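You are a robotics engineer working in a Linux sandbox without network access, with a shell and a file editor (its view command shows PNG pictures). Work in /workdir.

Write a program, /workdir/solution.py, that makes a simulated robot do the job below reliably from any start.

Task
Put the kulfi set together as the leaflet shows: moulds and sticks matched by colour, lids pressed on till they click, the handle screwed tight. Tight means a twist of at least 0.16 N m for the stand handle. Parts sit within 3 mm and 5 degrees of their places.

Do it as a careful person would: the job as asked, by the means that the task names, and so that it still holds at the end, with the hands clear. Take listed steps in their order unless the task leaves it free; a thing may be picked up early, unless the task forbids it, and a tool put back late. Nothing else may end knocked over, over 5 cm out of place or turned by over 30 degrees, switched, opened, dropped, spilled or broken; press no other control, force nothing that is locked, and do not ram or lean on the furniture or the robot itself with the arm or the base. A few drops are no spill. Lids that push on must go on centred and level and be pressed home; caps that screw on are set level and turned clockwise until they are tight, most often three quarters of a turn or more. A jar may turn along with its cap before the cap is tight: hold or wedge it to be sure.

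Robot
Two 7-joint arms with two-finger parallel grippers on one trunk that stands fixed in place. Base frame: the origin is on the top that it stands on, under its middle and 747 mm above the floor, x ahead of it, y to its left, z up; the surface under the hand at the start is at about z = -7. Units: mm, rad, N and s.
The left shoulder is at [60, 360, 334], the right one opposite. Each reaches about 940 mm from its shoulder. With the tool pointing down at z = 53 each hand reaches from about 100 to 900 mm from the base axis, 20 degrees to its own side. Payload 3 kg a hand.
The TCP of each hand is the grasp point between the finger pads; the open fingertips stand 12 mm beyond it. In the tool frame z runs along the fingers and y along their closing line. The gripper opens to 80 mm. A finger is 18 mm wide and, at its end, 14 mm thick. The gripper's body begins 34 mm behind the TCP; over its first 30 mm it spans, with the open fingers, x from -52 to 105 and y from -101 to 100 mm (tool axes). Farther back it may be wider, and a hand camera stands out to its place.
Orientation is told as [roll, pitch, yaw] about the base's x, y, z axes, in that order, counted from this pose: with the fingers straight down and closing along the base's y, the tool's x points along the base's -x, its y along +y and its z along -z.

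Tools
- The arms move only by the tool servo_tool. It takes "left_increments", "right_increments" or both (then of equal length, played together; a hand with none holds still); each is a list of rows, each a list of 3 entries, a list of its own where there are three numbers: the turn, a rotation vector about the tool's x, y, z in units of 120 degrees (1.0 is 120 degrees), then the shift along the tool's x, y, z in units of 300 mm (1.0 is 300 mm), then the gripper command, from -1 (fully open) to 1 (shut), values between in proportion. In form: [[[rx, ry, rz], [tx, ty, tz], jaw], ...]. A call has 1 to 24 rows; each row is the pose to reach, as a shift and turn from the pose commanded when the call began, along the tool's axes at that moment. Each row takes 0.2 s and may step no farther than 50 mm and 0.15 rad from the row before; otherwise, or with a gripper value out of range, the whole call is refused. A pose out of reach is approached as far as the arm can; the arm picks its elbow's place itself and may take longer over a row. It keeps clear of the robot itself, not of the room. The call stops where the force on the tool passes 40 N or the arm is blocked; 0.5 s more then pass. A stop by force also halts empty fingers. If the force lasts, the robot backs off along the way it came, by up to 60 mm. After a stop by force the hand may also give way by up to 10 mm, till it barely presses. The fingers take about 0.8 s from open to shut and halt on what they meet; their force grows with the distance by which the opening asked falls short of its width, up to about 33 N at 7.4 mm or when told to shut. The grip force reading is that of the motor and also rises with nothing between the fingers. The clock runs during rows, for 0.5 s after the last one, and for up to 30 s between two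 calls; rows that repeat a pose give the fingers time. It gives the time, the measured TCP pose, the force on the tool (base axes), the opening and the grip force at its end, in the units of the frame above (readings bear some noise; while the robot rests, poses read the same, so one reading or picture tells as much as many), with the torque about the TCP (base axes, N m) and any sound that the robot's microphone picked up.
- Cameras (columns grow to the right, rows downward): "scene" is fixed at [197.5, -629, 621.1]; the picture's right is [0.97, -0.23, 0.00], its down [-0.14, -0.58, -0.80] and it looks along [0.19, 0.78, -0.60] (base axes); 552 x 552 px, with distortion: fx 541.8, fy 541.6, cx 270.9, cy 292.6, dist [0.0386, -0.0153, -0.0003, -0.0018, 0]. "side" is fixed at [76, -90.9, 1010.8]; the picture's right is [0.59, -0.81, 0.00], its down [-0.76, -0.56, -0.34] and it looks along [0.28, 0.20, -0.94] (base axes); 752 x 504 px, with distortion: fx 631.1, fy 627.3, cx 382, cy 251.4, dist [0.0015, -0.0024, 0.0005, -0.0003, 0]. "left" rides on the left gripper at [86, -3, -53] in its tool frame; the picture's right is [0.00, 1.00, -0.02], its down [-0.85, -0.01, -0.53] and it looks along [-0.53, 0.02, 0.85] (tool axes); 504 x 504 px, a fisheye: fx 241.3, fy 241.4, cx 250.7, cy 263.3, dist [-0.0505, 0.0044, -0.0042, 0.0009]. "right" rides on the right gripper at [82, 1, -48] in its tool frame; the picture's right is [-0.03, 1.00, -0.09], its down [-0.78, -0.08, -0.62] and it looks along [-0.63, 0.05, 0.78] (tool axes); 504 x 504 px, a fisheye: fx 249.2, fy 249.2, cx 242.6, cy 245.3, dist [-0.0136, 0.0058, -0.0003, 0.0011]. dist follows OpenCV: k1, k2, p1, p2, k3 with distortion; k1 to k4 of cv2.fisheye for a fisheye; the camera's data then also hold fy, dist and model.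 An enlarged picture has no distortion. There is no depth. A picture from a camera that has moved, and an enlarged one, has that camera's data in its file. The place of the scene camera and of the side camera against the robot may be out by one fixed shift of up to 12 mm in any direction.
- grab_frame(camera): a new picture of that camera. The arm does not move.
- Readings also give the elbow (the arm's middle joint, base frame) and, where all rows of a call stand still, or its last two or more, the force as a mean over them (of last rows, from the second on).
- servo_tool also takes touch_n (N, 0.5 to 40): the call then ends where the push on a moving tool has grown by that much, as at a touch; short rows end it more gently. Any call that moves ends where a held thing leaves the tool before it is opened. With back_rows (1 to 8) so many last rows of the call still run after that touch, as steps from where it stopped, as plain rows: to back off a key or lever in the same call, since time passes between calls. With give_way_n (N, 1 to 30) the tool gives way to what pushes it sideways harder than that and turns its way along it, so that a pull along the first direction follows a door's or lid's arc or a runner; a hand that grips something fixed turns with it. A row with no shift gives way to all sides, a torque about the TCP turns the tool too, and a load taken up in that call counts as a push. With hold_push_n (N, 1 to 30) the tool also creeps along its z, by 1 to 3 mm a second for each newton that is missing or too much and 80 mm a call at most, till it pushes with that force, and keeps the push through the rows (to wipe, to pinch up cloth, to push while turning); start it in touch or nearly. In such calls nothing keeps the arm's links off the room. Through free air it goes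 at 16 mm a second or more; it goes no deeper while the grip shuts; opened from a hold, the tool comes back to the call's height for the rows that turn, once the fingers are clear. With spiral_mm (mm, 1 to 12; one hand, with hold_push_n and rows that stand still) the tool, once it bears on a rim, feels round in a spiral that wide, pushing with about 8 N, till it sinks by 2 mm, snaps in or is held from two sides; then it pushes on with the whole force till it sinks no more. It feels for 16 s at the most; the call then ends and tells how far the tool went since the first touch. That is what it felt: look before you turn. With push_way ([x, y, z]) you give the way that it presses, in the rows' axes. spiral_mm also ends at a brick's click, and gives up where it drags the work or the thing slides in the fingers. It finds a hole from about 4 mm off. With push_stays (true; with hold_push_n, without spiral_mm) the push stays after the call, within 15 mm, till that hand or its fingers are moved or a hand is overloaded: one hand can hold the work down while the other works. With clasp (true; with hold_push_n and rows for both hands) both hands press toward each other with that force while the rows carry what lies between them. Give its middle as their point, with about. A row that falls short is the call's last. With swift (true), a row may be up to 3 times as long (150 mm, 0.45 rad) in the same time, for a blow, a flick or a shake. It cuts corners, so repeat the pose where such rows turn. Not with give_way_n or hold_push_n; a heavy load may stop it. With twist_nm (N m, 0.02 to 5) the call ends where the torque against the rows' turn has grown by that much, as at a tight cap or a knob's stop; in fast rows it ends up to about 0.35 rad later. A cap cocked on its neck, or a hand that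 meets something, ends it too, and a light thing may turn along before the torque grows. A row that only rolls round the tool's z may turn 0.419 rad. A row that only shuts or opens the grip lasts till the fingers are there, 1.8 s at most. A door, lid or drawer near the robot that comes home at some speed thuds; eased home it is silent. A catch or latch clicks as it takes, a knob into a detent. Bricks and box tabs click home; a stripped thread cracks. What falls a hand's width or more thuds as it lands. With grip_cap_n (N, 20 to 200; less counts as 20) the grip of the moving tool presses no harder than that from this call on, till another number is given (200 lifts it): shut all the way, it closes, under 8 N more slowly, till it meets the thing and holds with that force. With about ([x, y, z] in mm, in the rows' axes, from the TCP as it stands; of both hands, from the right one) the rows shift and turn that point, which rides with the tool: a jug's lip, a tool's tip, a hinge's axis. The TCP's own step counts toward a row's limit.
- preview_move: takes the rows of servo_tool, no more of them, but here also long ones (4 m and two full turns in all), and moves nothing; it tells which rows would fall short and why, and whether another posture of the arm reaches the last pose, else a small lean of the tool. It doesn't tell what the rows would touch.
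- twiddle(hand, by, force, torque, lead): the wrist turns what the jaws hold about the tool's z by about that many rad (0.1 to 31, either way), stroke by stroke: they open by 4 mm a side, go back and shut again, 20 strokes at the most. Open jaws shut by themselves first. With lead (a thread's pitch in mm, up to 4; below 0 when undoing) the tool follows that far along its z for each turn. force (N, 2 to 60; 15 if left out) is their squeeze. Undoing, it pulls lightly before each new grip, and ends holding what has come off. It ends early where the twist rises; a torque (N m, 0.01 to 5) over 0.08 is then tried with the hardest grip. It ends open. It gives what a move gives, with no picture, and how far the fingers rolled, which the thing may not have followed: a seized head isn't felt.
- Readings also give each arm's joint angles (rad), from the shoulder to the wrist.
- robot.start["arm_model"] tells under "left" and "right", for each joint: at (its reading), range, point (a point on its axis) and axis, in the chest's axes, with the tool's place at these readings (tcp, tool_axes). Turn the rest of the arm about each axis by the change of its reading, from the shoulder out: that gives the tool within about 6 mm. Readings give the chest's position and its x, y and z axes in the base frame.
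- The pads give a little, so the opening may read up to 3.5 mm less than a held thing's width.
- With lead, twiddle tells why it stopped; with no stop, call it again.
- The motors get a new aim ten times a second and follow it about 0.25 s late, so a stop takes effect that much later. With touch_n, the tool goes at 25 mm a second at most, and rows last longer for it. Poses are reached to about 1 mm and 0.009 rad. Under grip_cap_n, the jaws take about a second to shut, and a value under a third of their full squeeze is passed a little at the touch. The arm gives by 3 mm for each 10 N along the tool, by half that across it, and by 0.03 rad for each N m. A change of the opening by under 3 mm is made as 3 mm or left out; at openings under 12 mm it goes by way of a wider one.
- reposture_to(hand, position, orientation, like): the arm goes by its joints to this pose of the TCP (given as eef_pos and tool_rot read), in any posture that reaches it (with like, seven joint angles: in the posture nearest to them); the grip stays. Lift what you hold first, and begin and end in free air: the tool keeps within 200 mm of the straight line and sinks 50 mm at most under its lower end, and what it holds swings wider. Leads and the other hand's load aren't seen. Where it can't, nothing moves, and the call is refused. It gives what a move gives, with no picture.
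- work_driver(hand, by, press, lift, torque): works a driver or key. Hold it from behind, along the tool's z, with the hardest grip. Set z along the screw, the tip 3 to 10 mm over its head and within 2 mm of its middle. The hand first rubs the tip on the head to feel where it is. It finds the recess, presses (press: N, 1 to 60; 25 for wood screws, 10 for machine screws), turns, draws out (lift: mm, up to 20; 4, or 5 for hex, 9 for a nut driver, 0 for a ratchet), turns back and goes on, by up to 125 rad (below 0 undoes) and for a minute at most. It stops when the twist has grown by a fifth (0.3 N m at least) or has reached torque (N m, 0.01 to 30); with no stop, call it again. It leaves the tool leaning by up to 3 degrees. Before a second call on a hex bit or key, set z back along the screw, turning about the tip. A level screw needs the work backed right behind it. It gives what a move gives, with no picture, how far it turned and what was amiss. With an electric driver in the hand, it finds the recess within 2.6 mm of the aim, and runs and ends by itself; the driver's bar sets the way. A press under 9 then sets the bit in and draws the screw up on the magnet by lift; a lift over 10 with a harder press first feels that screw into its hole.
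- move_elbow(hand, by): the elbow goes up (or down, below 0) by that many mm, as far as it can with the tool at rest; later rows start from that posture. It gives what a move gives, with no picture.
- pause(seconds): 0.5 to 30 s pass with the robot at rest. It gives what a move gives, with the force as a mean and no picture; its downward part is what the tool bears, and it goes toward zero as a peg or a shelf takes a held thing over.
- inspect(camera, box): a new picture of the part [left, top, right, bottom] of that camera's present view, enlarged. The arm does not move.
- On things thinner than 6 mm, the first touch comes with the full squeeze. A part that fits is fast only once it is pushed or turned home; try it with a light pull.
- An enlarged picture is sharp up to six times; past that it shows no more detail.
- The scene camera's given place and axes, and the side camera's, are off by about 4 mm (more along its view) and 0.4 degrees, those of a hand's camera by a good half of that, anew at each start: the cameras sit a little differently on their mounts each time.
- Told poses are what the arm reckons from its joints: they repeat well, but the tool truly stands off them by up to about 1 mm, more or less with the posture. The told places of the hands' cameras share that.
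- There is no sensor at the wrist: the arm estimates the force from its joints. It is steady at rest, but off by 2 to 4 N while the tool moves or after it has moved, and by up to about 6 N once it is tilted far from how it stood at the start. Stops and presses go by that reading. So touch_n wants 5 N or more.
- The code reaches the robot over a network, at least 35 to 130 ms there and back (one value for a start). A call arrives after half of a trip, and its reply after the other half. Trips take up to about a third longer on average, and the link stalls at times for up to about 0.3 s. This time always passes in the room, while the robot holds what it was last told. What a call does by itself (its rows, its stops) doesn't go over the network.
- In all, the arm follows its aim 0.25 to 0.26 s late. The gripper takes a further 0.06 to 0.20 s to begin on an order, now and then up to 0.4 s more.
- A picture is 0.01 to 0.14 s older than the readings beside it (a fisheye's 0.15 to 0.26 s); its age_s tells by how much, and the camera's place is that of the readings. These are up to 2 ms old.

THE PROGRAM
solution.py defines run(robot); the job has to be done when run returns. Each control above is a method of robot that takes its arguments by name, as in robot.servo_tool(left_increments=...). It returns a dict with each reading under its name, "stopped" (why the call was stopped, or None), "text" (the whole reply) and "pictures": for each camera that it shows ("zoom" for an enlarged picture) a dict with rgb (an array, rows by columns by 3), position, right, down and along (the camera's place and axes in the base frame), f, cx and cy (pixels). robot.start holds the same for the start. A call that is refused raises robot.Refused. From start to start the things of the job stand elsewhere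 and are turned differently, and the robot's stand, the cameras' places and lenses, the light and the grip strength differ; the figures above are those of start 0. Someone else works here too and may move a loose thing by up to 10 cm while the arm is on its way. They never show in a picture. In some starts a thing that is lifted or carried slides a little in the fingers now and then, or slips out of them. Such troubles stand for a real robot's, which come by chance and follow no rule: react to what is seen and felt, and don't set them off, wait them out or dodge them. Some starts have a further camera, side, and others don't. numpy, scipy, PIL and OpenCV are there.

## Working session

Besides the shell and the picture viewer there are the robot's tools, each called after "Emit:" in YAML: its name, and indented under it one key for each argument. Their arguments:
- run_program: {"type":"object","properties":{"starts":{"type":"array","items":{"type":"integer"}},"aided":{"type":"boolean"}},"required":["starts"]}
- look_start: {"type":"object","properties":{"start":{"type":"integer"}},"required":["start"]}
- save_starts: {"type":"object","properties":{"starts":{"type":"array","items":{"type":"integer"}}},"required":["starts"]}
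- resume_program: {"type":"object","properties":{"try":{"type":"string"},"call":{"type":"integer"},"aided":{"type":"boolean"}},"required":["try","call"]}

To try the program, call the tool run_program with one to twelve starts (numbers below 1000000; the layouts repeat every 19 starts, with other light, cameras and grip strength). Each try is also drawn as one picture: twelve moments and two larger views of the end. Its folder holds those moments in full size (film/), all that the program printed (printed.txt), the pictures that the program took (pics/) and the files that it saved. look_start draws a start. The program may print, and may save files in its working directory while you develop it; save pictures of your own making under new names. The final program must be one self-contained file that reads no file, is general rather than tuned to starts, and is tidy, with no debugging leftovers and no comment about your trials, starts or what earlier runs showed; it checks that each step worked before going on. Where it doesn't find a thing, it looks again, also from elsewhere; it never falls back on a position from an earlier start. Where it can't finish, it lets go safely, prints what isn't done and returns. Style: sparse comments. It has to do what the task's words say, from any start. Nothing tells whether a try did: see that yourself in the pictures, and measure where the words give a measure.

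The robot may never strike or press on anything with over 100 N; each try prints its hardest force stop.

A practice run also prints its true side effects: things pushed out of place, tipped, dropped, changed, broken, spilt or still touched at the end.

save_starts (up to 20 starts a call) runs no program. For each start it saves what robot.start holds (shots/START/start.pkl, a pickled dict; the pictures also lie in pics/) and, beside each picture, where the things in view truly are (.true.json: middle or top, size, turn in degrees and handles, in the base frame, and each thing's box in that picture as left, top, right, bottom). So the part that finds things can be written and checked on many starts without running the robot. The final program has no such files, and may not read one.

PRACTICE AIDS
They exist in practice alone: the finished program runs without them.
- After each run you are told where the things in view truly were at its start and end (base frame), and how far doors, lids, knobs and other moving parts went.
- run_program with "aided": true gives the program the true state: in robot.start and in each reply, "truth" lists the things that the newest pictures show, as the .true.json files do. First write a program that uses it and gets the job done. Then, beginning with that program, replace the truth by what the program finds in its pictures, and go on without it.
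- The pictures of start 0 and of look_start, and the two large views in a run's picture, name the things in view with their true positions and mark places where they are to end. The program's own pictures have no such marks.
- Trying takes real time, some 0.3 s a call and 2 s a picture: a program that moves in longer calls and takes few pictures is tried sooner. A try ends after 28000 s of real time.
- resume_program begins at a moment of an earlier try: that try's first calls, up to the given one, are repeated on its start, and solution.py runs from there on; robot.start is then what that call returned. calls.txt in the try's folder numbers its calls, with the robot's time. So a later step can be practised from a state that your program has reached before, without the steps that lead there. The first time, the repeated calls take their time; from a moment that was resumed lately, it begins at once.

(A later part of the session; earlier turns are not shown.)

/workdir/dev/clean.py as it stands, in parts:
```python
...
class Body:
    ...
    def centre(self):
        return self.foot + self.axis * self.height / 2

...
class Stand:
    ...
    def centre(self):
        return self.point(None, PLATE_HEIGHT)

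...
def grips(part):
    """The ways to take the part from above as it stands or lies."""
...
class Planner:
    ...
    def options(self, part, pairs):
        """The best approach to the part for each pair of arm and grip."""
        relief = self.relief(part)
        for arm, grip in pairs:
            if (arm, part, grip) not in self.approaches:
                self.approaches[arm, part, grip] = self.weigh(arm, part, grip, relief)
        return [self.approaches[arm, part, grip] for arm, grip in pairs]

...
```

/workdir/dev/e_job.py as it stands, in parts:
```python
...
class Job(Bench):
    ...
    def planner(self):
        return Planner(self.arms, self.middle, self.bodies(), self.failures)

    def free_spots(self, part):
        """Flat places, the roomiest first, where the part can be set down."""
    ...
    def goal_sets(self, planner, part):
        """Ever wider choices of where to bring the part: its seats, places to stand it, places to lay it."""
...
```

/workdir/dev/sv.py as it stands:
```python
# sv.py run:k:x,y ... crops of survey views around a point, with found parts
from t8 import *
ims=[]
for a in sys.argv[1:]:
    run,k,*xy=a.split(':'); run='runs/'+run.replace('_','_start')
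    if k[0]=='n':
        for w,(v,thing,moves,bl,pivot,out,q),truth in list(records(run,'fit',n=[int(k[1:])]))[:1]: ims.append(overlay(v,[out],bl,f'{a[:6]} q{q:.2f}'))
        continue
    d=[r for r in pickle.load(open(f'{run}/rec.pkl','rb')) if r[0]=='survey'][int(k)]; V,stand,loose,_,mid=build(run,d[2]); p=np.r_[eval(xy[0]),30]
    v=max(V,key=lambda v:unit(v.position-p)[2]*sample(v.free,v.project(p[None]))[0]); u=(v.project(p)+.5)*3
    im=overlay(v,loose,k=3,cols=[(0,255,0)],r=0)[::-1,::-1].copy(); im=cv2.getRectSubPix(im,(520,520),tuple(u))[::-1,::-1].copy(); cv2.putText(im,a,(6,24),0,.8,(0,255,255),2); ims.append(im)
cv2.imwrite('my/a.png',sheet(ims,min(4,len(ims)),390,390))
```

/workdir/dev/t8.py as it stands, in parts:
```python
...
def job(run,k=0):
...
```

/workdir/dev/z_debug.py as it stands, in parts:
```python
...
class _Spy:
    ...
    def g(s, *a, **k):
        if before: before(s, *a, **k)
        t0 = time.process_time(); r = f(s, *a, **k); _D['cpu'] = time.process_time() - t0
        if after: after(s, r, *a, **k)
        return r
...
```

View /workdir/my/a.png

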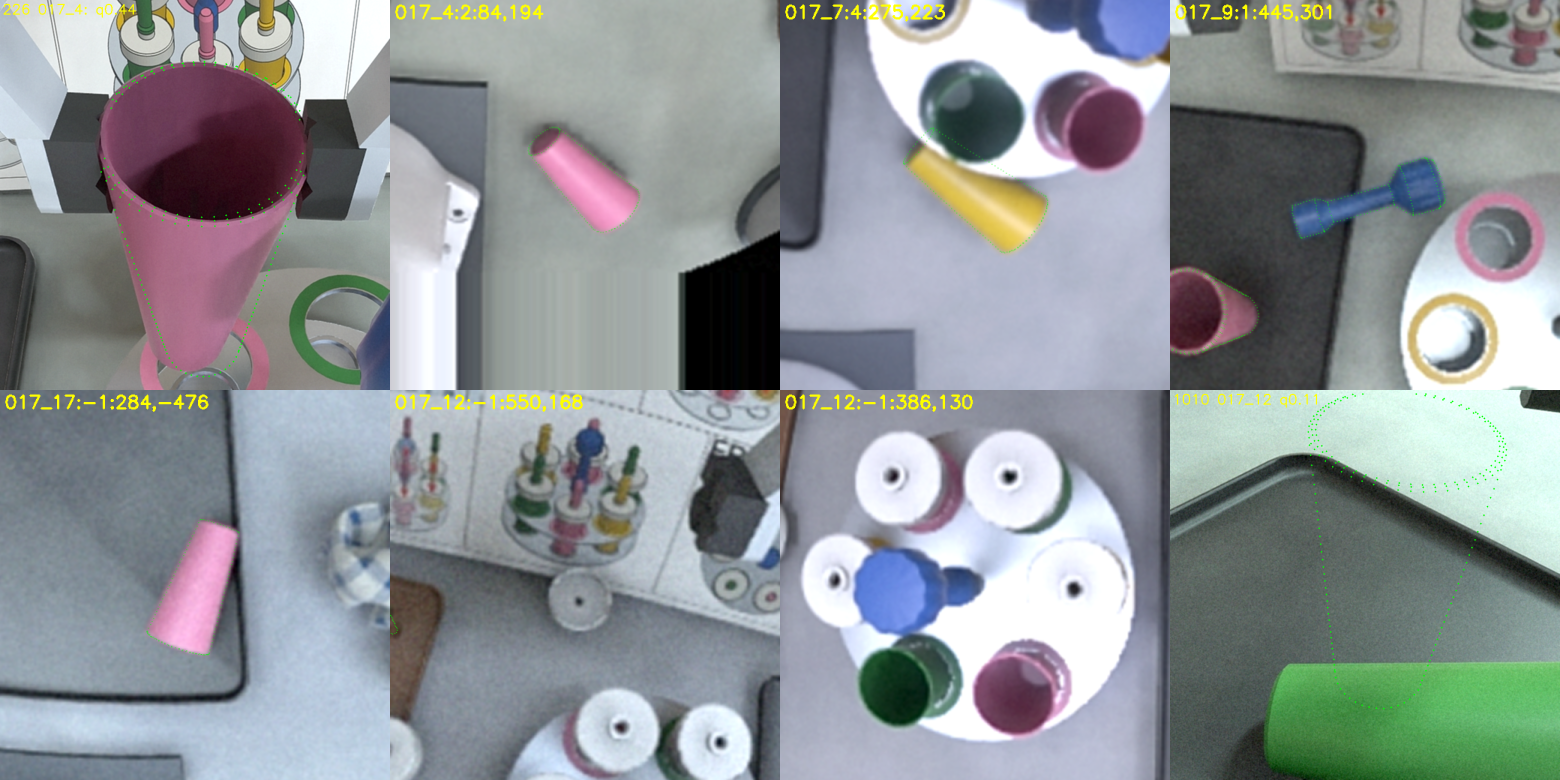

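```bash
cd /workdir
cat > /tmp/t.py <<'E'
import sys; sys.path.insert(0,'dev')
from why import *
def show(run,k,kind,xy):
    J=job(run,k); P=J.planner(); p=min([q for q in J.loose if q.kind==kind],key=lambda q:np.linalg.norm(q.centre[:2]-xy))
    pairs=[(a,g) for a in J.arms for g in grips(p)]
    print(run,p,p.centre,p.axis*100,[(a.side[0],round(np.degrees(g.lean)),round(float(o.cost),1)) for (a,g),o in zip(pairs,P.options(p,pairs)) if o.cost<99])
    t0=time.time(); print('  goals',[len(g) for g in J.goal_sets(P,p)],len(J.free_spots(p)),time.time()-t0)
show('runs/017_start9',1,'handle',(445,301)); show('runs/017_start17',-1,'mould',(284,-476)); show('runs/017_start7',4,'mould',(275,223)); show('runs/017_start4',2,'mould',(84,194))
E
OMP_NUM_THREADS=1 python /tmp/t.py; awk '/^\[6[234][0-9] /' runs/017_start8/log.txt | cut -c1-120 | head
```

```text
runs/017_start9 blue handle [444. 300.  16.] [ 30. -95.  -1.] []
  goals [1, 12, 21] 16 9.47920298576355
runs/017_start17 pink mould [ 283. -477.   13.] [-91.  41.   8.] [('r', -104, 1.8), ('r', 104, 0.3), ('r', 110, 0.4), ('r', 116, 0.5), ('r', 122, 0.6)]
  goals [1, 17, 33] 16 16.07586669921875
runs/017_start7 yellow mould [276. 222.  15.] [-67. -74.   6.] []
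  goals [1, 17, 50] 16 17.404017210006714
runs/017_start4 pink mould [ 84. 194.   8.] [-76. -65.   9.] []
  goals [1, 17, 48] 16 15.882397413253784
[625 1052s]   fit locate yellow mould q0.95 d[ 0.2 -0.7 -0.1] tilt1.3/95.0 err[ 0.3 -0.5  0.6] tt94
[629 1059s]   fit locate yellow mould q0.90 d[ 0.   0.2 -0.1] tilt0.4/94.6 err[ 0.4 -0.3  0.4] tt94
[631 1063s]   feel 8 free left over [-0.3  0.4 -0.2] F [-1.6 -1.3  0.1]
[632 1064s]   width 30.1 q [0.1, 0.24, 0.08, 2.76, 1.0, 0.35, -1.78]
[639 1094s]   fit locate_held yellow mould q0.43 d[ 0.1 -1.1  0.3] tilt1.1/83.5 err[0.5 2.8 6.6] tt92
[642 1095s]   fit locate_held yellow mould q0.90 d[-0.7 -1.9  0.4] tilt1.1/104.0 err[-0.3 -5.  -9.6] tt92
[642 1095s] TROUBLE there is no place for the yellow mould
```

```bash
cd /workdir && wc -l dev/*.py && cat dev/build.sh
```

```text
   249 dev/a_geom.py
   417 dev/b_vision.py
   216 dev/c_arm.py
  1583 dev/clean.py
   172 dev/d_plan.py
   529 dev/e_job.py
    12 dev/ed.py
    25 dev/kin.py
    51 dev/lib0.py
    44 dev/rec.py
    25 dev/rect.py
    37 dev/shape.py
    17 dev/sheet.py
    30 dev/st.py
    12 dev/sv.py
    31 dev/t1.py
     7 dev/t10.py
    14 dev/t11.py
    10 dev/t2.py
    31 dev/t3.py
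    24 dev/t4.py
    15 dev/t5.py
    12 dev/t6.py
    20 dev/t7.py
    36 dev/t8.py
    20 dev/t9.py
    13 dev/tr.py
    29 dev/why.py
    99 dev/z_debug.py
  3780 total
#!/bin/bash
# build.sh [dbg [most_troubles]]
cd /workdir
cat dev/a_geom.py dev/b_vision.py dev/c_arm.py dev/d_plan.py dev/e_job.py > dev/clean.py
cp dev/clean.py solution.py
if [ "$1" = dbg ]; then sed "s/_MOST$/${2:-4}/;s/_ODDS/$3/" dev/z_debug.py >> solution.py; fi
python -m pyflakes dev/clean.py 2>/dev/null; python -c "import ast;ast.parse(open('solution.py').read())" && wc -l dev/clean.py
```

```bash
cd /workdir && cat dev/a_geom.py dev/b_vision.py
```

```text
"""Assembles the kulfi set in the leaflet's order: handle, moulds, lids, sticks.

The hand cameras find the parts by colour and refine them by fitting their outlines.
Lengths are in mm. Part sizes are those of a stand 178 mm wide; the set's scale is measured.
"""
import copy
from collections import Counter, namedtuple
from functools import lru_cache

import cv2
import numpy as np
from scipy.optimize import least_squares
from scipy.spatial.transform import Rotation

X, Y, UP = np.eye(3)
TOOL_DOWN = np.diag([-1.0, 1.0, -1.0])
RING_COLOURS = ("pink", "yellow", "green")
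ORDER = ("handle", "mould", "lid", "stick")
HOSTS = {"lid": "mould", "stick": "lid"}

# Outer profiles as (radius, height), and further circles that show on a part.
PROFILES = {
    "handle": [(10.5, 0), (10.6, 14.9), (6.7, 22.0), (6.7, 61.2), (16.4, 70.7), (16.6, 87.8), (14.3, 91.8)],
    "mould": [(13.5, 0), (21.25, 81.65), (20.55, 82.2)],
    "lid": [(24.05, 0), (24.05, 10.45), (22.85, 11.65), (7.2, 11.9), (7.2, 16.9), (6.7, 17.4)],
    "stick": [(1.5, 0), (2.9, 2.7), (2.9, 75.3), (7.7, 75.35), (7.7, 78.3), (6.0, 80.3), (6.6, 109), (4.8, 114)],
    "socket": [(7.0, 0), (7.0, 33)],
    "post": [(7.8, 0), (7.8, 71.5), (3.8, 71.55), (3.8, 84)],
    "plate": [(89, 0), (89, 50.5)],
    "unknown": [(900, 0), (900, 135)],
}
CIRCLES = {"mould": [(19.7, 82.2)], "lid": [(4.95, 17.4), (3.45, 15.9)]}
MOULD_FLOOR = (10.6, 1.5)
BORES = {"lid": 4.95}
RING_PITCH, RING_OUTER, RING_INNER, PLATE_HEIGHT = 61.5, 25.3, 18.5, 50.5
# Height of a part's foot above the table when it is home, and when it starts to go in.
SEAT_HEIGHT = {"handle": 71.5, "mould": 6.5, "lid": 80.6, "stick": 23.0}
ENTRY_HEIGHT = {"handle": 84.0, "mould": 50.5, "lid": 89.3, "stick": 98.0}
TRAY_FLOOR = 4.0
THREAD_LEAD, TIGHT_TORQUE = 1.25, 0.28
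GRIPPER_IN_PICTURE = np.s_[470:495, 200:300]


class Trouble(Exception):
    """A step did not work; the scene has to be looked at again."""


def unit(v):
    return v / np.maximum(np.linalg.norm(v, axis=-1, keepdims=True), 1e-9)


def turn(vector):
    return Rotation.from_rotvec(vector).as_matrix()


def rotvec(matrix):
    return Rotation.from_matrix(matrix).as_rotvec()


def swing(a, b):
    """Rotation vector of the shortest turn from direction a to direction b."""
    normal = np.cross(a, b)
    sine = np.linalg.norm(normal)
    return (normal / sine if sine > 1e-6 else Y) * np.arctan2(sine, a @ b)


def heading(angle):
    return np.stack([np.cos(angle), np.sin(angle), np.zeros_like(angle)], axis=-1)


def eased(count):
    share = np.linspace(0, 1, count + 1)[1:]
    return share ** 2 * (3 - 2 * share)


def tool_axes(yaw, pitch=0.0):
    return turn(UP * yaw) @ turn(Y * pitch) @ TOOL_DOWN


def circle(centre, axis, radius, count):
    """Points on a circle and the tangents there."""
    out = heading(np.linspace(0, 2 * np.pi, count, endpoint=False)) @ turn(swing(UP, axis)).T
    return centre + radius * out, np.cross(axis, out)


class Body:
    """A solid of revolution that stands on `foot` along `axis`."""

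    def __init__(self, kind, colour, scale, foot, axis=UP):
        self.kind, self.colour, self.scale = kind, colour, scale
        self.foot, self.axis = np.array(foot, float), np.array(axis, float)
        self.radii, self.levels = scale * np.array(PROFILES[kind], float).T
        self.radius, self.height = self.radii.max(), self.levels[-1]

    def __str__(self):
        return f"{self.colour} {self.kind}"

    @property
    def centre(self):
        return self.foot + self.axis * self.height / 2

    @property
    def top(self):
        return self.foot + self.axis * self.height

    @property
    def upright(self):
        return self.axis[2] > 0.99

    @property
    def tilt(self):
        return np.linalg.norm(swing(UP, self.axis))

    def at(self, foot, axis=UP):
        return Body(self.kind, self.colour, self.scale, foot, axis)

    def laid(self, ground, bearing):
        """The part lying on its side with its middle over `ground`."""
        slope = (self.radius - self.radii[0]) / max(self.levels[self.radii.argmax()], 1)
        along = heading(bearing)
        return self.at(ground + self.radii[0] * UP - along * self.height / 2, unit(along + slope * UP))

    def resembles(self, other):
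        return (self.kind == other.kind and np.linalg.norm(self.centre - other.centre) < 9
                and self.axis @ other.axis > 0.94)

    def moved(self, shift, spin, pivot):
        rotation = turn(spin)
        return self.at(pivot + shift + rotation @ (self.foot - pivot), rotation @ self.axis)

    def contains(self, points, grow):
        offset = points - self.foot
        level = offset @ self.axis
        radius = np.sqrt(np.maximum((offset ** 2).sum(-1) - level ** 2, 0))
        return ((level > -grow) & (level < self.height + grow)
                & (radius < np.interp(level, self.levels, self.radii) + grow)
                & (radius >= self.scale * BORES.get(self.kind, 0)))

    def hull(self):
        return np.vstack([circle(self.foot + self.axis * z, self.axis, r, 12)[0]
                          for r, z in zip(self.radii, self.levels)])

    def solids(self):
        return [self]

    def outline(self, eye):
        """Points, tangents and colour names along the edges that may show from `eye`."""
        rings = list(zip(self.radii, self.levels)) + list(self.scale * np.array(CIRCLES.get(self.kind, [])))
        curves = [circle(self.foot + self.axis * z, self.axis, r, int(np.clip(3 * r, 12, 56))) for r, z in rings]
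        eye_level = (eye - self.foot) @ self.axis
        if self.kind == "mould" and eye_level > self.height:
            radius, level = self.scale * np.array(MOULD_FLOOR)
            points, tangents = circle(self.foot + self.axis * level, self.axis, radius, 48)
            mouth = points + (eye - points) * (self.height - level) / (eye_level - level)
            seen = np.linalg.norm(mouth - self.top, axis=1) < 0.88 * self.radius
            curves.append((points[seen], tangents[seen]))
        across = eye - self.foot - eye_level * self.axis
        front = unit(across)
        side = np.cross(self.axis, front)
        for r0, z0, r1, z1 in zip(self.radii, self.levels, self.radii[1:], self.levels[1:]):
            cosine = (r0 + (r1 - r0) / (z1 - z0) * (eye_level - z0)) / max(np.linalg.norm(across), 1e-6)
            if z1 - z0 < 3 or abs(cosine) > 0.98:
                continue
            share = np.linspace(0, 1, int((z1 - z0) / 2.5) + 3)[1:-1, None]
            for sign in (-1, 1):
                out = cosine * front + sign * np.sqrt(1 - cosine ** 2) * side
                line = (r1 - r0) * out + (z1 - z0) * self.axis
                points = self.foot + r0 * out + z0 * self.axis + share * line
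                curves.append((points, np.tile(unit(line), (len(points), 1))))
        points, tangents = map(np.vstack, zip(*curves))
        return points, tangents, np.full(len(points), self.colour)


class Stand:
    """The stand with the parts that are home in it, kept as (kind, ring)."""

    def __init__(self, foot, yaw, scale, colours):
        self.foot, self.axes = np.array(foot, float), turn(UP * yaw)
        self.scale, self.colours = scale, colours
        self.radius = scale * PROFILES["plate"][0][0]
        self.fitted = set()

    @property
    def centre(self):
        return self.point(None, PLATE_HEIGHT)

    @property
    def yaw(self):
        return np.arctan2(self.axes[1, 0], self.axes[0, 0])

    def point(self, ring, height):
        offset = 0 if ring is None else RING_PITCH * heading(ring * np.pi / 3)
        return self.foot + self.scale * self.axes @ (offset + height * UP)

    def ring_centres(self):
        return np.array([self.point(ring, PLATE_HEIGHT) for ring in range(6)])

    def seat(self, kind, ring):
        """The part as it is to sit."""
        colour = {"handle": "blue", "lid": "white"}.get(kind) or self.colours[ring]
        return Body(kind, colour, self.scale, self.point(ring, SEAT_HEIGHT[kind]))

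    def ring_at(self, part):
        if part.kind != "handle":
            return int(np.linalg.norm(self.ring_centres() - part.foot, axis=1).argmin())

    def vacant(self, kind):
        return [ring for ring in ([None] if kind == "handle" else range(6)) if (kind, ring) not in self.fitted]

    def ready(self, kind):
        """The vacant places that can take such a part now."""
        return [ring for ring in self.vacant(kind) if kind not in HOSTS or (HOSTS[kind], ring) in self.fitted]

    def moved(self, shift, spin, pivot):
        new = copy.copy(self)
        new.foot, new.axes = pivot + shift + turn(spin) @ (self.foot - pivot), turn(spin) @ self.axes
        return new

    def hull(self):
        return circle(self.centre, UP, self.scale * (RING_PITCH + RING_OUTER), 24)[0]

    def solids(self):
        frame = [Body(kind, "steel", self.scale, self.foot, self.axes[:, 2]) for kind in ("plate", "post")]
        return frame + [self.seat(kind, ring) for kind, ring in sorted(self.fitted)]

    def outline(self, eye):
        count = 32
        curves = [circle(centre, self.axes[:, 2], self.scale * radius, count)
                  for centre in self.ring_centres() for radius in (RING_OUTER, RING_INNER)]
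        rings = (*map(np.vstack, zip(*curves)), np.repeat(self.colours, 2 * count))
        lids = [body.outline(eye) for body in self.solids() if body.kind == "lid"]
        return tuple(map(np.concatenate, zip(rings, *lids)))


def hand_boxes(opening):
    """Lower and upper corners of boxes round the pads, fingers and gripper body, in the tool frame."""
    half = opening / 2
    finger = [((-9, half, -7), (9, half + 15, 12)),
              ((-10, half + 9, -12), (10, half + 17, -7)),
              ((-10, half + 9, -20), (10, half + 21, -12)),
              ((-11, half + 10, -34), (11, half + 26, -20))]
    boxes = []
    for (x0, y0, z0), (x1, y1, z1) in finger:
        boxes += [((x0, y0, z0), (x1, y1, z1)), ((x0, -y1, z0), (x1, -y0, z1))]
    boxes += [((-21, -102, -56), (21, 102, -34)), ((-27, -104, -80), (27, 104, -56)),
              ((-32, -104, -126), (32, 104, -80)), ((-52, -16, -82), (-27, 16, -43))]
    return np.array(boxes, float)


# Hue, its tolerance and the least saturation, after white balance.
HUES = {"pink": (340, 22, 0.17), "yellow": (46, 12, 0.3), "green": (128, 36, 0.17), "blue": (218, 16, 0.4)}
# Typical shifts and turns by which a camera's mount, and a told pose of the arm, are off.
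MOUNT_ERROR = np.repeat([2.5, 0.006], 3)
POSE_ERROR = np.repeat([0.4, 0.0012], 3)


def sample(image, pixels):
    flat = pixels.reshape(-1, 2).astype(np.float32)
    grid = np.pad(flat, ((0, -len(flat) % 512), (0, 0))).reshape(-1, 512, 2)
    if not grid.size:
        return np.zeros(pixels.shape[:-1] + image.shape[2:], np.float32)
    values = cv2.remap(image, grid, None, cv2.INTER_LINEAR, borderMode=cv2.BORDER_REPLICATE)
    return values.reshape((-1,) + image.shape[2:])[:len(flat)].reshape(pixels.shape[:-1] + image.shape[2:])


class Camera:
    """A lens, pinhole or fisheye, at a place. The columns of `axes` are right, down and along."""

    def __init__(self, picture, position, axes):
        self.position, self.axes = position, axes
        self.focal = np.array([picture["f"], picture.get("fy", picture["f"])], float)
        self.middle = np.array([picture["cx"], picture["cy"]], float)
        self.fisheye = picture["dist"] if picture.get("model") == "fisheye" else None
        self.size = np.array(picture["rgb"].shape[1::-1])

    def bend(self, angle):
        if self.fisheye is None:
            return np.tan(np.minimum(angle, 1.5))
        return angle * np.polyval(np.r_[self.fisheye[::-1], 1], angle ** 2)

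    def project(self, points):
        local = (points - self.position) @ self.axes
        radius = np.maximum(np.hypot(local[..., 0], local[..., 1]), 1e-9)
        gain = self.bend(np.arctan2(radius, local[..., 2])) / radius
        return self.middle + self.focal * local[..., :2] * gain[..., None]

    def rays(self, pixels):
        flat = (pixels - self.middle) / self.focal
        angles = np.linspace(0, 1.5, 600)
        angle = np.interp(np.linalg.norm(flat, axis=-1), self.bend(angles), angles)[..., None]
        return np.concatenate([unit(flat) * np.sin(angle), np.cos(angle)], axis=-1) @ self.axes.T


class View(Camera):
    """A hand camera's picture. `grey` is the colour that white has in it."""

    def __init__(self, picture, position, axes, tool, opening, grey):
        super().__init__(picture, position, axes)
        self.tool, self.opening = tool, opening
        raw = picture["rgb"].astype(np.float32)
        self.rgb = cv2.GaussianBlur(raw * (grey.mean() / grey).astype(np.float32), (0, 0), 0.8)
        self.hsv = cv2.cvtColor(self.rgb, cv2.COLOR_RGB2HSV)
        self.free = self.free_pixels(raw)

    def free_pixels(self, raw):
        """1 where the picture shows anything, 0 along its dark border."""
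        _, patches = cv2.connectedComponents((cv2.blur(raw.max(2), (5, 5)) < 6).astype(np.uint8))
        corners = patches[[0, 0, -1, -1], [0, -1, 0, -1]]
        lit = (~np.isin(patches, corners[corners > 0])).astype(np.uint8)
        return cv2.erode(lit, np.ones((9, 9)), borderValue=0).astype(np.float32)

    def behind_hand(self, points):
        place, axes = self.tool
        eye = (self.position - place) @ axes
        way = (points - self.position) @ axes + 1e-9
        hidden = np.zeros(points.shape[:-1], bool)
        for low, high in hand_boxes(self.opening):
            a, b = (low - 1.2 - eye) / way, (high + 1.2 - eye) / way
            enter, leave = np.minimum(a, b).max(-1), np.maximum(a, b).min(-1)
            hidden |= (enter < leave) & (enter < 1) & (leave > 0)
        return hidden

    def mask_hand(self, held=()):
        """Takes the hand and what it holds out of `free`, for pictures of things that all lie beyond them."""
        pixels = np.stack(np.meshgrid(*[np.arange(1.5, n, 4) for n in self.size]), axis=-1)
        hand = self.behind_hand(self.position + 300 * self.rays(pixels)).astype(np.uint8)
        for part in held:
            cv2.fillConvexPoly(hand, cv2.convexHull((self.project(part.hull()) / 4).astype(np.int32)), 1)
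        hand = cv2.resize(cv2.dilate(hand, np.ones((3, 3))), self.free.shape[::-1])
        self.free = self.free * (1 - hand)

    def unsquashed(self, share):
        """The view in which a part looks round that the fingers press to this share of its width."""
        place, closing = self.tool[0], self.tool[1][:, 1]
        warp = np.eye(3) - (1 - share) * np.outer(closing, closing)
        view = copy.copy(self)
        view.position = place + np.linalg.solve(warp, self.position - place)
        view.axes, view.opening = warp @ self.axes, self.opening / share
        return view

    def mask(self, colour, least=0.0, slack=1.0):
        hue, saturation, value = cv2.split(self.hsv)
        if colour == "white":
            return ((saturation < 0.16 * slack) & (value > 40)).astype(np.float32)
< truncated lines 345-406 >
...iews))
    spread = np.linalg.norm(moves[:, :3], axis=1).max() + 50 * np.linalg.norm(moves[:, 3:], axis=1).max()
    random = np.random.default_rng(0)
    state = np.zeros(len(moves))

    def placed():
        twist = state @ moves
        return thing.moved(twist[:3], twist[3:], pivot)

    for reach in (min(2.5 * spread, 14) + 1, 3.0, 1.2):
        edges = [view.edges(placed(), blockers, reach) for view in views]
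        points, normals, offsets, weights = map(np.vstack, zip(*edges))
        if len(points) < 25:
            return thing, 0.0
        slopes = np.c_[normals, np.cross(points - pivot, normals)] @ moves.T
        offsets = offsets + (slopes @ state)[:, None]
        if reach > 3:
            pool = state[None]
            for width, blur in ((1.2, spread / 4), (0.35, spread / 8), (0.12, spread / 16)):
                tries = pool[random.integers(len(pool), size=700)] + width * random.normal(size=(700, len(moves)))
                miss = (offsets - (tries @ slopes.T)[..., None]).astype(np.float32) / max(blur, 2 * fine)
                score = (weights / (1 + miss ** 2)).max(-1).mean(-1) - 0.002 * (tries ** 2).sum(1)
                pool = tries[np.argsort(-score)[:20]]
            state = pool[0]
        for blur in np.array([3, 3, 2, 2, 1.5, 1.2, 1.2]) * fine:
            miss = offsets - (slopes @ state)[:, None]
            trust = weights * np.exp(-0.5 * (miss / blur) ** 2)
            rows, best = np.arange(len(points)), trust.argmax(1)
            weighted = slopes.T * trust[rows, best] / (3 * fine) ** 2
            state = np.linalg.solve(weighted @ slopes + np.eye(len(moves)), weighted @ offsets[rows, best])
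    miss = np.abs(offsets - (slopes @ state)[:, None])
    return placed(), float(((miss < 2 * fine) & (weights > 0.25)).any(1).mean())


def ground_grid(bounds, step, height):
    xs, ys = (np.arange(low, high, step) for low, high in bounds)
    return np.stack(np.meshgrid(xs, ys, [height], indexing="ij"), axis=-1)[:, :, 0]


def search_stand(view, bounds, known=None):
    """The likeliest place in one picture of the six coloured rings, or of the lids that cover them."""
    step, pad = 2.5, 32
    table, scale = (known.foot[2], known.scale) if known else (-5.0, 1.04)
    grid = ground_grid(bounds, step, table + scale * PLATE_HEIGHT)
    pixels = view.project(grid)
    radius = step * np.hypot(*np.mgrid[-14:15, -14:15]) / scale
    band, around = (radius > RING_INNER - 1) & (radius < RING_OUTER + 1), (radius > 29) & (radius < 33)
    bare = around if known and known.fitted else around | (radius < 13)

    def vote(image, inside, outside):
        return np.pad(cv2.filter2D(image, -1, (inside / inside.sum() - outside / outside.sum()).astype(np.float32)), pad)

    votes = {colour: vote(sample(view.mask(colour) * view.free, pixels), band, bare) for colour in RING_COLOURS}
    votes[None] = np.max(list(votes.values()), axis=0)
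    colours = [None] * 6
    if known:
        colours = ["white" if ("lid", ring) in known.fitted else colour for ring, colour in enumerate(known.colours)]
        tops = view.project(grid + scale * (SEAT_HEIGHT["lid"] + 11 - PLATE_HEIGHT) * UP)
        votes["white"] = vote(np.log(sample(view.rgb, tops).min(2) + 10), radius < 22, around).clip(0, 1)
    yaws = known.yaw + np.radians(np.arange(-88, 89, 4)) if known else np.radians(np.arange(0, 60, 3))
    rows, columns = grid.shape[:2]
    best = (-np.inf,)
    for size in (scale,) if known else scale * np.arange(0.88, 1.13, 0.04):
        for yaw in yaws:
            cells = pad + np.rint(size * RING_PITCH / step * heading(yaw + np.arange(6) * np.pi / 3)).astype(int)
            total = sum(votes[c][i:i + rows, j:j + columns] for c, (i, j, _) in zip(colours, cells))
            if total.max() > best[0]:
                best = total.max(), np.unravel_index(total.argmax(), total.shape), cells, yaw, size
    _, (row, column), cells, yaw, size = best
    if not known:
        colours = [max(RING_COLOURS, key=lambda c: votes[c][row + i, column + j]) for i, j, _ in cells]
    stand = Stand(grid[row, column] - size * PLATE_HEIGHT * UP, yaw, size, colours)
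    if known:
        stand.fitted = known.fitted
    return stand


def colour_match(views, stand):
    """How much of each ring shows in its colour. Under their lids, the rings differ in nothing else."""
    rings = [circle(centre, UP, stand.scale * (RING_INNER + RING_OUTER) / 2, 24)[0] for centre in stand.ring_centres()]
    return sum(sample(view.mask(colour) * view.free, view.project(ring)).mean()
               for view in views for ring, colour in zip(rings, stand.colours))


class PartSearch:
    """Scores poses of one sort of part against several pictures. `model` stands on the table."""

    HEAD_FROM = {"stick": 75.32, "handle": 68}
    LEAST_SATURATION = {"yellow": 0.58, "pink": 0.27, "green": 0.28}

    def __init__(self, views, model, blockers):
        self.views, self.model, self.blockers = views, model, blockers
        head = model.levels >= model.scale * self.HEAD_FROM.get(model.kind, 0)
        self.radii, self.levels = model.radii[head], model.levels[head]
        self.middle = (self.levels[0] + self.levels[-1]) / 2
        self.maps = [self.prepare(view) for view in views]

    def prepare(self, view):
        """Maps of the part's colour, of its contrast, of the pixels that count and of where its head could be."""
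        pixel = view.pixel_size(view.position + view.axes[:, 2] * (view.position - self.model.foot)[2])
        fill = contrast = view.mask(self.model.colour, self.LEAST_SATURATION.get(self.model.colour, 0))
        if self.model.colour == "white":
            contrast = np.log(view.rgb.min(2) + 10) / 0.3
            around = cv2.morphologyEx(contrast, cv2.MORPH_OPEN, np.ones((int(70 / pixel) | 1,) * 2))
            fill = cv2.morphologyEx(fill * (contrast > around + 0.5), cv2.MORPH_CLOSE, np.ones((int(7 / pixel) | 1,) * 2))
        free = view.free.copy()
        for body in self.blockers:
            if body.colour == self.model.colour:
                cv2.fillConvexPoly(free, cv2.convexHull(np.rint(view.project(body.hull())).astype(np.int32)), 0)
        width = max(int(self.radii.max() / pixel), 1)
        return fill, contrast, free, cv2.blur(fill * free, (width, width))

    def unblocked(self, view, heads):
        clear = sample(view.free, view.project(heads)) > 0.5
        for body in self.blockers:
            clear &= view.passes(heads, body, 0.0, np.arange(5, 200, 8.0))
        return clear

    def coloured(self, heads):
        """Those places at which most of the pictures show the part's colour."""
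        hits = np.array([sample(maps[3], view.project(heads)) > 0.6 for view, maps in zip(self.views, self.maps)])
        heads, hits = heads[hits.sum(0) >= 2], hits[:, hits.sum(0) >= 2]
        misses = ~hits & np.array([self.unblocked(view, heads) for view in self.views])
        return heads[hits.sum(0) >= misses.sum(0) - 1]

    def score(self, heads, axes):
        angles = np.linspace(0, 2 * np.pi, 14, endpoint=False)[:, None]
        first = 0.35 if self.model.kind == "stick" else 0.1
        spine = np.linspace(first, 0.95, 10)[:, None] * self.model.height - self.middle
        scores = []
        for view, (fill, contrast, free, _) in zip(self.views, self.maps):
            way = unit(heads - view.position)
            side = unit(np.cross(way, axes + 1e-4))
            out = np.cos(angles) * side[:, None] + np.sin(angles) * np.cross(way, side)[:, None]
            along = (out * axes[:, None]).sum(-1, keepdims=True)
            flat = out - along * axes[:, None]
            extreme = (along * self.levels + np.linalg.norm(flat, axis=-1, keepdims=True) * self.radii).argmax(-1)
            rim = (heads[:, None] + (self.levels[extreme] - self.middle)[..., None] * axes[:, None]
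                   + self.radii[extreme][..., None] * unit(flat))
            inner = view.project(rim - 1.5 * out + 2.5 * unit(heads[:, None] - rim))
            outer = view.project(rim + 3.5 * out)
            core = view.project(heads[:, None] + spine * axes[:, None])
            if self.model.kind == "lid":
                core = view.project(0.6 * rim + 0.4 * heads[:, None])
            edge = sample(fill, inner) * np.clip(sample(contrast, inner) - sample(contrast, outer), 0, 1)
            free_edge, free_core = sample(free, outer), sample(view.free, core)
            value = (0.6 * (edge * free_edge).sum(1) / (free_edge.sum(1) + 1e-3)
                     + 0.4 * (sample(fill, core) * free_core).sum(1) / (free_core.sum(1) + 1e-3))
            scores.append(np.where((free_edge.mean(1) > 0.7) & self.unblocked(view, heads), value, -1))
        scores = -np.sort(-np.array(scores), axis=0)[:3]
        weights = (scores >= 0) * np.array([1, 1, 0.5])[:len(scores), None]
        return (scores * weights).sum(0) / np.maximum(weights.sum(0), 1.7)

    def standing(self, bounds):
        """Best places, as (score, body), for the part upright on a tray."""
        heads = self.coloured(ground_grid(bounds, 4, self.model.foot[2] + TRAY_FLOOR + self.middle).reshape(-1, 3))
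        scores, found = self.score(heads, np.tile(UP, (len(heads), 1))), []
        nudges = ground_grid([(-3, 4)] * 2, 1, 0).reshape(-1, 3)
        while scores.max(initial=0) > 0.35 and len(found) < 12:
            near = heads[scores.argmax()] + nudges
            values = self.score(near, np.tile(UP, (len(near), 1)))
            best = near[values >= values.max() - 0.02].mean(0)
            found.append((values.max(), self.model.at(best - self.middle * UP)))
            scores[np.linalg.norm(heads - best, axis=1) < max(self.radii.max(), 14)] = 0
        return found

    def tumbled(self, bounds):
        """Best poses, as (score, body), for the part lying any way on the table or on other things."""
        table, random = self.model.foot[2], np.random.default_rng(0)
        heads = self.coloured(np.vstack([ground_grid(bounds, 5, table + z).reshape(-1, 3) for z in range(8, 140, 5)]))
        raised = np.linalg.norm((heads - self.model.foot)[:, :2], axis=1) < 135
        heads = heads[(raised | (heads[:, 2] < table + 65))
                      & ~np.any([body.contains(heads, 0) for body in self.blockers], axis=0)]
        if not len(heads):
            return []

        def rate(poses):
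            places, axes = poses[:, :3], unit(poses[:, 3:])
            lowest = (places[:, 2:] + (self.model.levels - self.middle) * axes[:, 2:]
                      - self.model.radii * np.hypot(axes[:, :1], axes[:, 1:2])).min(1)
            return self.score(places, axes) - np.interp(lowest - table, [-30, -1, 5, 15], [1, 0, 0, 0.05])

        poses = np.c_[heads[random.integers(len(heads), size=8000)], 30 * unit(random.normal(size=(8000, 3)))]
        scores, seeds = rate(poses), []
        for _ in range(30):
            seeds.append(poses[scores.argmax()])
            scores[np.linalg.norm(poses - seeds[-1], axis=1) < 20] = -1
        seeds = np.array(seeds)
        for width in (5, 4, 3, 2, 1.5, 1):
            poses = seeds[:, None] + width * random.normal(size=(len(seeds), 60, 6)) * (np.arange(60) > 0)[:, None]
            scores = rate(poses.reshape(-1, 6)).reshape(len(seeds), -1)
            seeds = poses[np.arange(len(seeds)), scores.argmax(1)]
        found = []
        for row in np.argsort(-scores.max(1)):
            axis = unit(seeds[row, 3:])
            part = self.model.at(seeds[row, :3] - self.middle * axis, axis)
            if not any(part.resembles(other) for _, other in found):
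                found.append((scores[row].max(), part))
        return found[:6]

    def refined(self, options):
        """The options with their outlines fitted, scored also by that fit."""
        fits = [fit_outline(self.views, part, freedom([2.5] * 3, [0.07] * 3), self.blockers) for _, part in options]
        return [((score + quality) / 2, part) for (score, _), (part, quality) in zip(options, fits)]


def find_parts(views, wanted, stand, bounds, mistakes):
    """The loose parts, the clearest first, so that the rest is searched for behind them.

    Gives those that stand on a tray and those that seem to have fallen.
    """
    missing, standing, fallen = Counter(wanted), [], []
    for least in (0.85, 0.6):
        for kind, colour in +missing:
            search = PartSearch(views, Body(kind, colour, stand.scale, stand.foot), stand.solids() + standing + fallen)
            options = [(score, part, standing) for score, part in search.standing(bounds)
                       if np.linalg.norm(part.foot - stand.foot) > stand.radius]
            if least < 0.85:
                seats = [(0.7, search.model.at(stand.seat(kind, ring).foot)) for ring in stand.ready(kind)]
                options += [(score - 0.1, part, fallen) for score, part in search.refined(search.tumbled(bounds) + seats)]
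            options = [(score - 0.15 * sum(map(part.resembles, mistakes)), part, group) for score, part, group in options]
            for score, part, group in sorted(options, key=lambda option: -option[0]):
                taken = any(body.contains(np.vstack([part.hull(), part.centre]), -2.5).any() for body in standing + fallen)
                if score >= least and missing[kind, colour] and not taken:
                    group.append(part)
                    missing[kind, colour] -= 1
    return standing, fallen


def adjust(stand, sightings):
    """Fits the stand and both cameras' errors to sightings (camera, view, ring centres as seen)."""

    def model(state):
        return Stand(stand.foot + state[:3], stand.yaw + state[3] / 100, stand.scale + state[4] / 100, stand.colours)

    def misses(state):
        centres, rows = model(state).ring_centres(), [state[:5] / 30, state[5:]]
        errors = state[5:].reshape(-1, 6)
        for (camera, view, seen), wobble in zip(sightings, errors[2:]):
            error = errors[camera] * MOUNT_ERROR + wobble * POSE_ERROR
            rays = unit(((centres - view.position) @ view.axes - error[:3]) @ turn(error[3:]))
            rows.append((rays - unit((seen - view.position) @ view.axes)).ravel() / 0.0006)
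        return np.concatenate(rows)

    state = least_squares(misses, np.zeros(17 + 6 * len(sightings)), loss="soft_l1", f_scale=2).x
    return model(state), state[5:17].reshape(2, 6) * MOUNT_ERROR


def roughness(views, grid, radius):
    """For each point of a 2 mm grid on the table, the strongest edge near it in the view that shows the fewest."""
    disc = cv2.getStructuringElement(cv2.MORPH_ELLIPSE, (int(radius) | 1,) * 2)
    least = np.full(grid.shape[:2], np.inf)
    for view in views:
        pixels = view.project(grid)
        ground = cv2.GaussianBlur(np.log(sample(view.rgb, pixels) + 25), (0, 0), 1)
        edge = np.hypot(*np.gradient(ground, axis=(0, 1))).max(2)
        edge[(sample(view.free, pixels) < 1) | (unit(view.position - grid)[..., 2] < 0.7)] = 1
        least = np.minimum(least, cv2.dilate(edge, disc))
    return least
```

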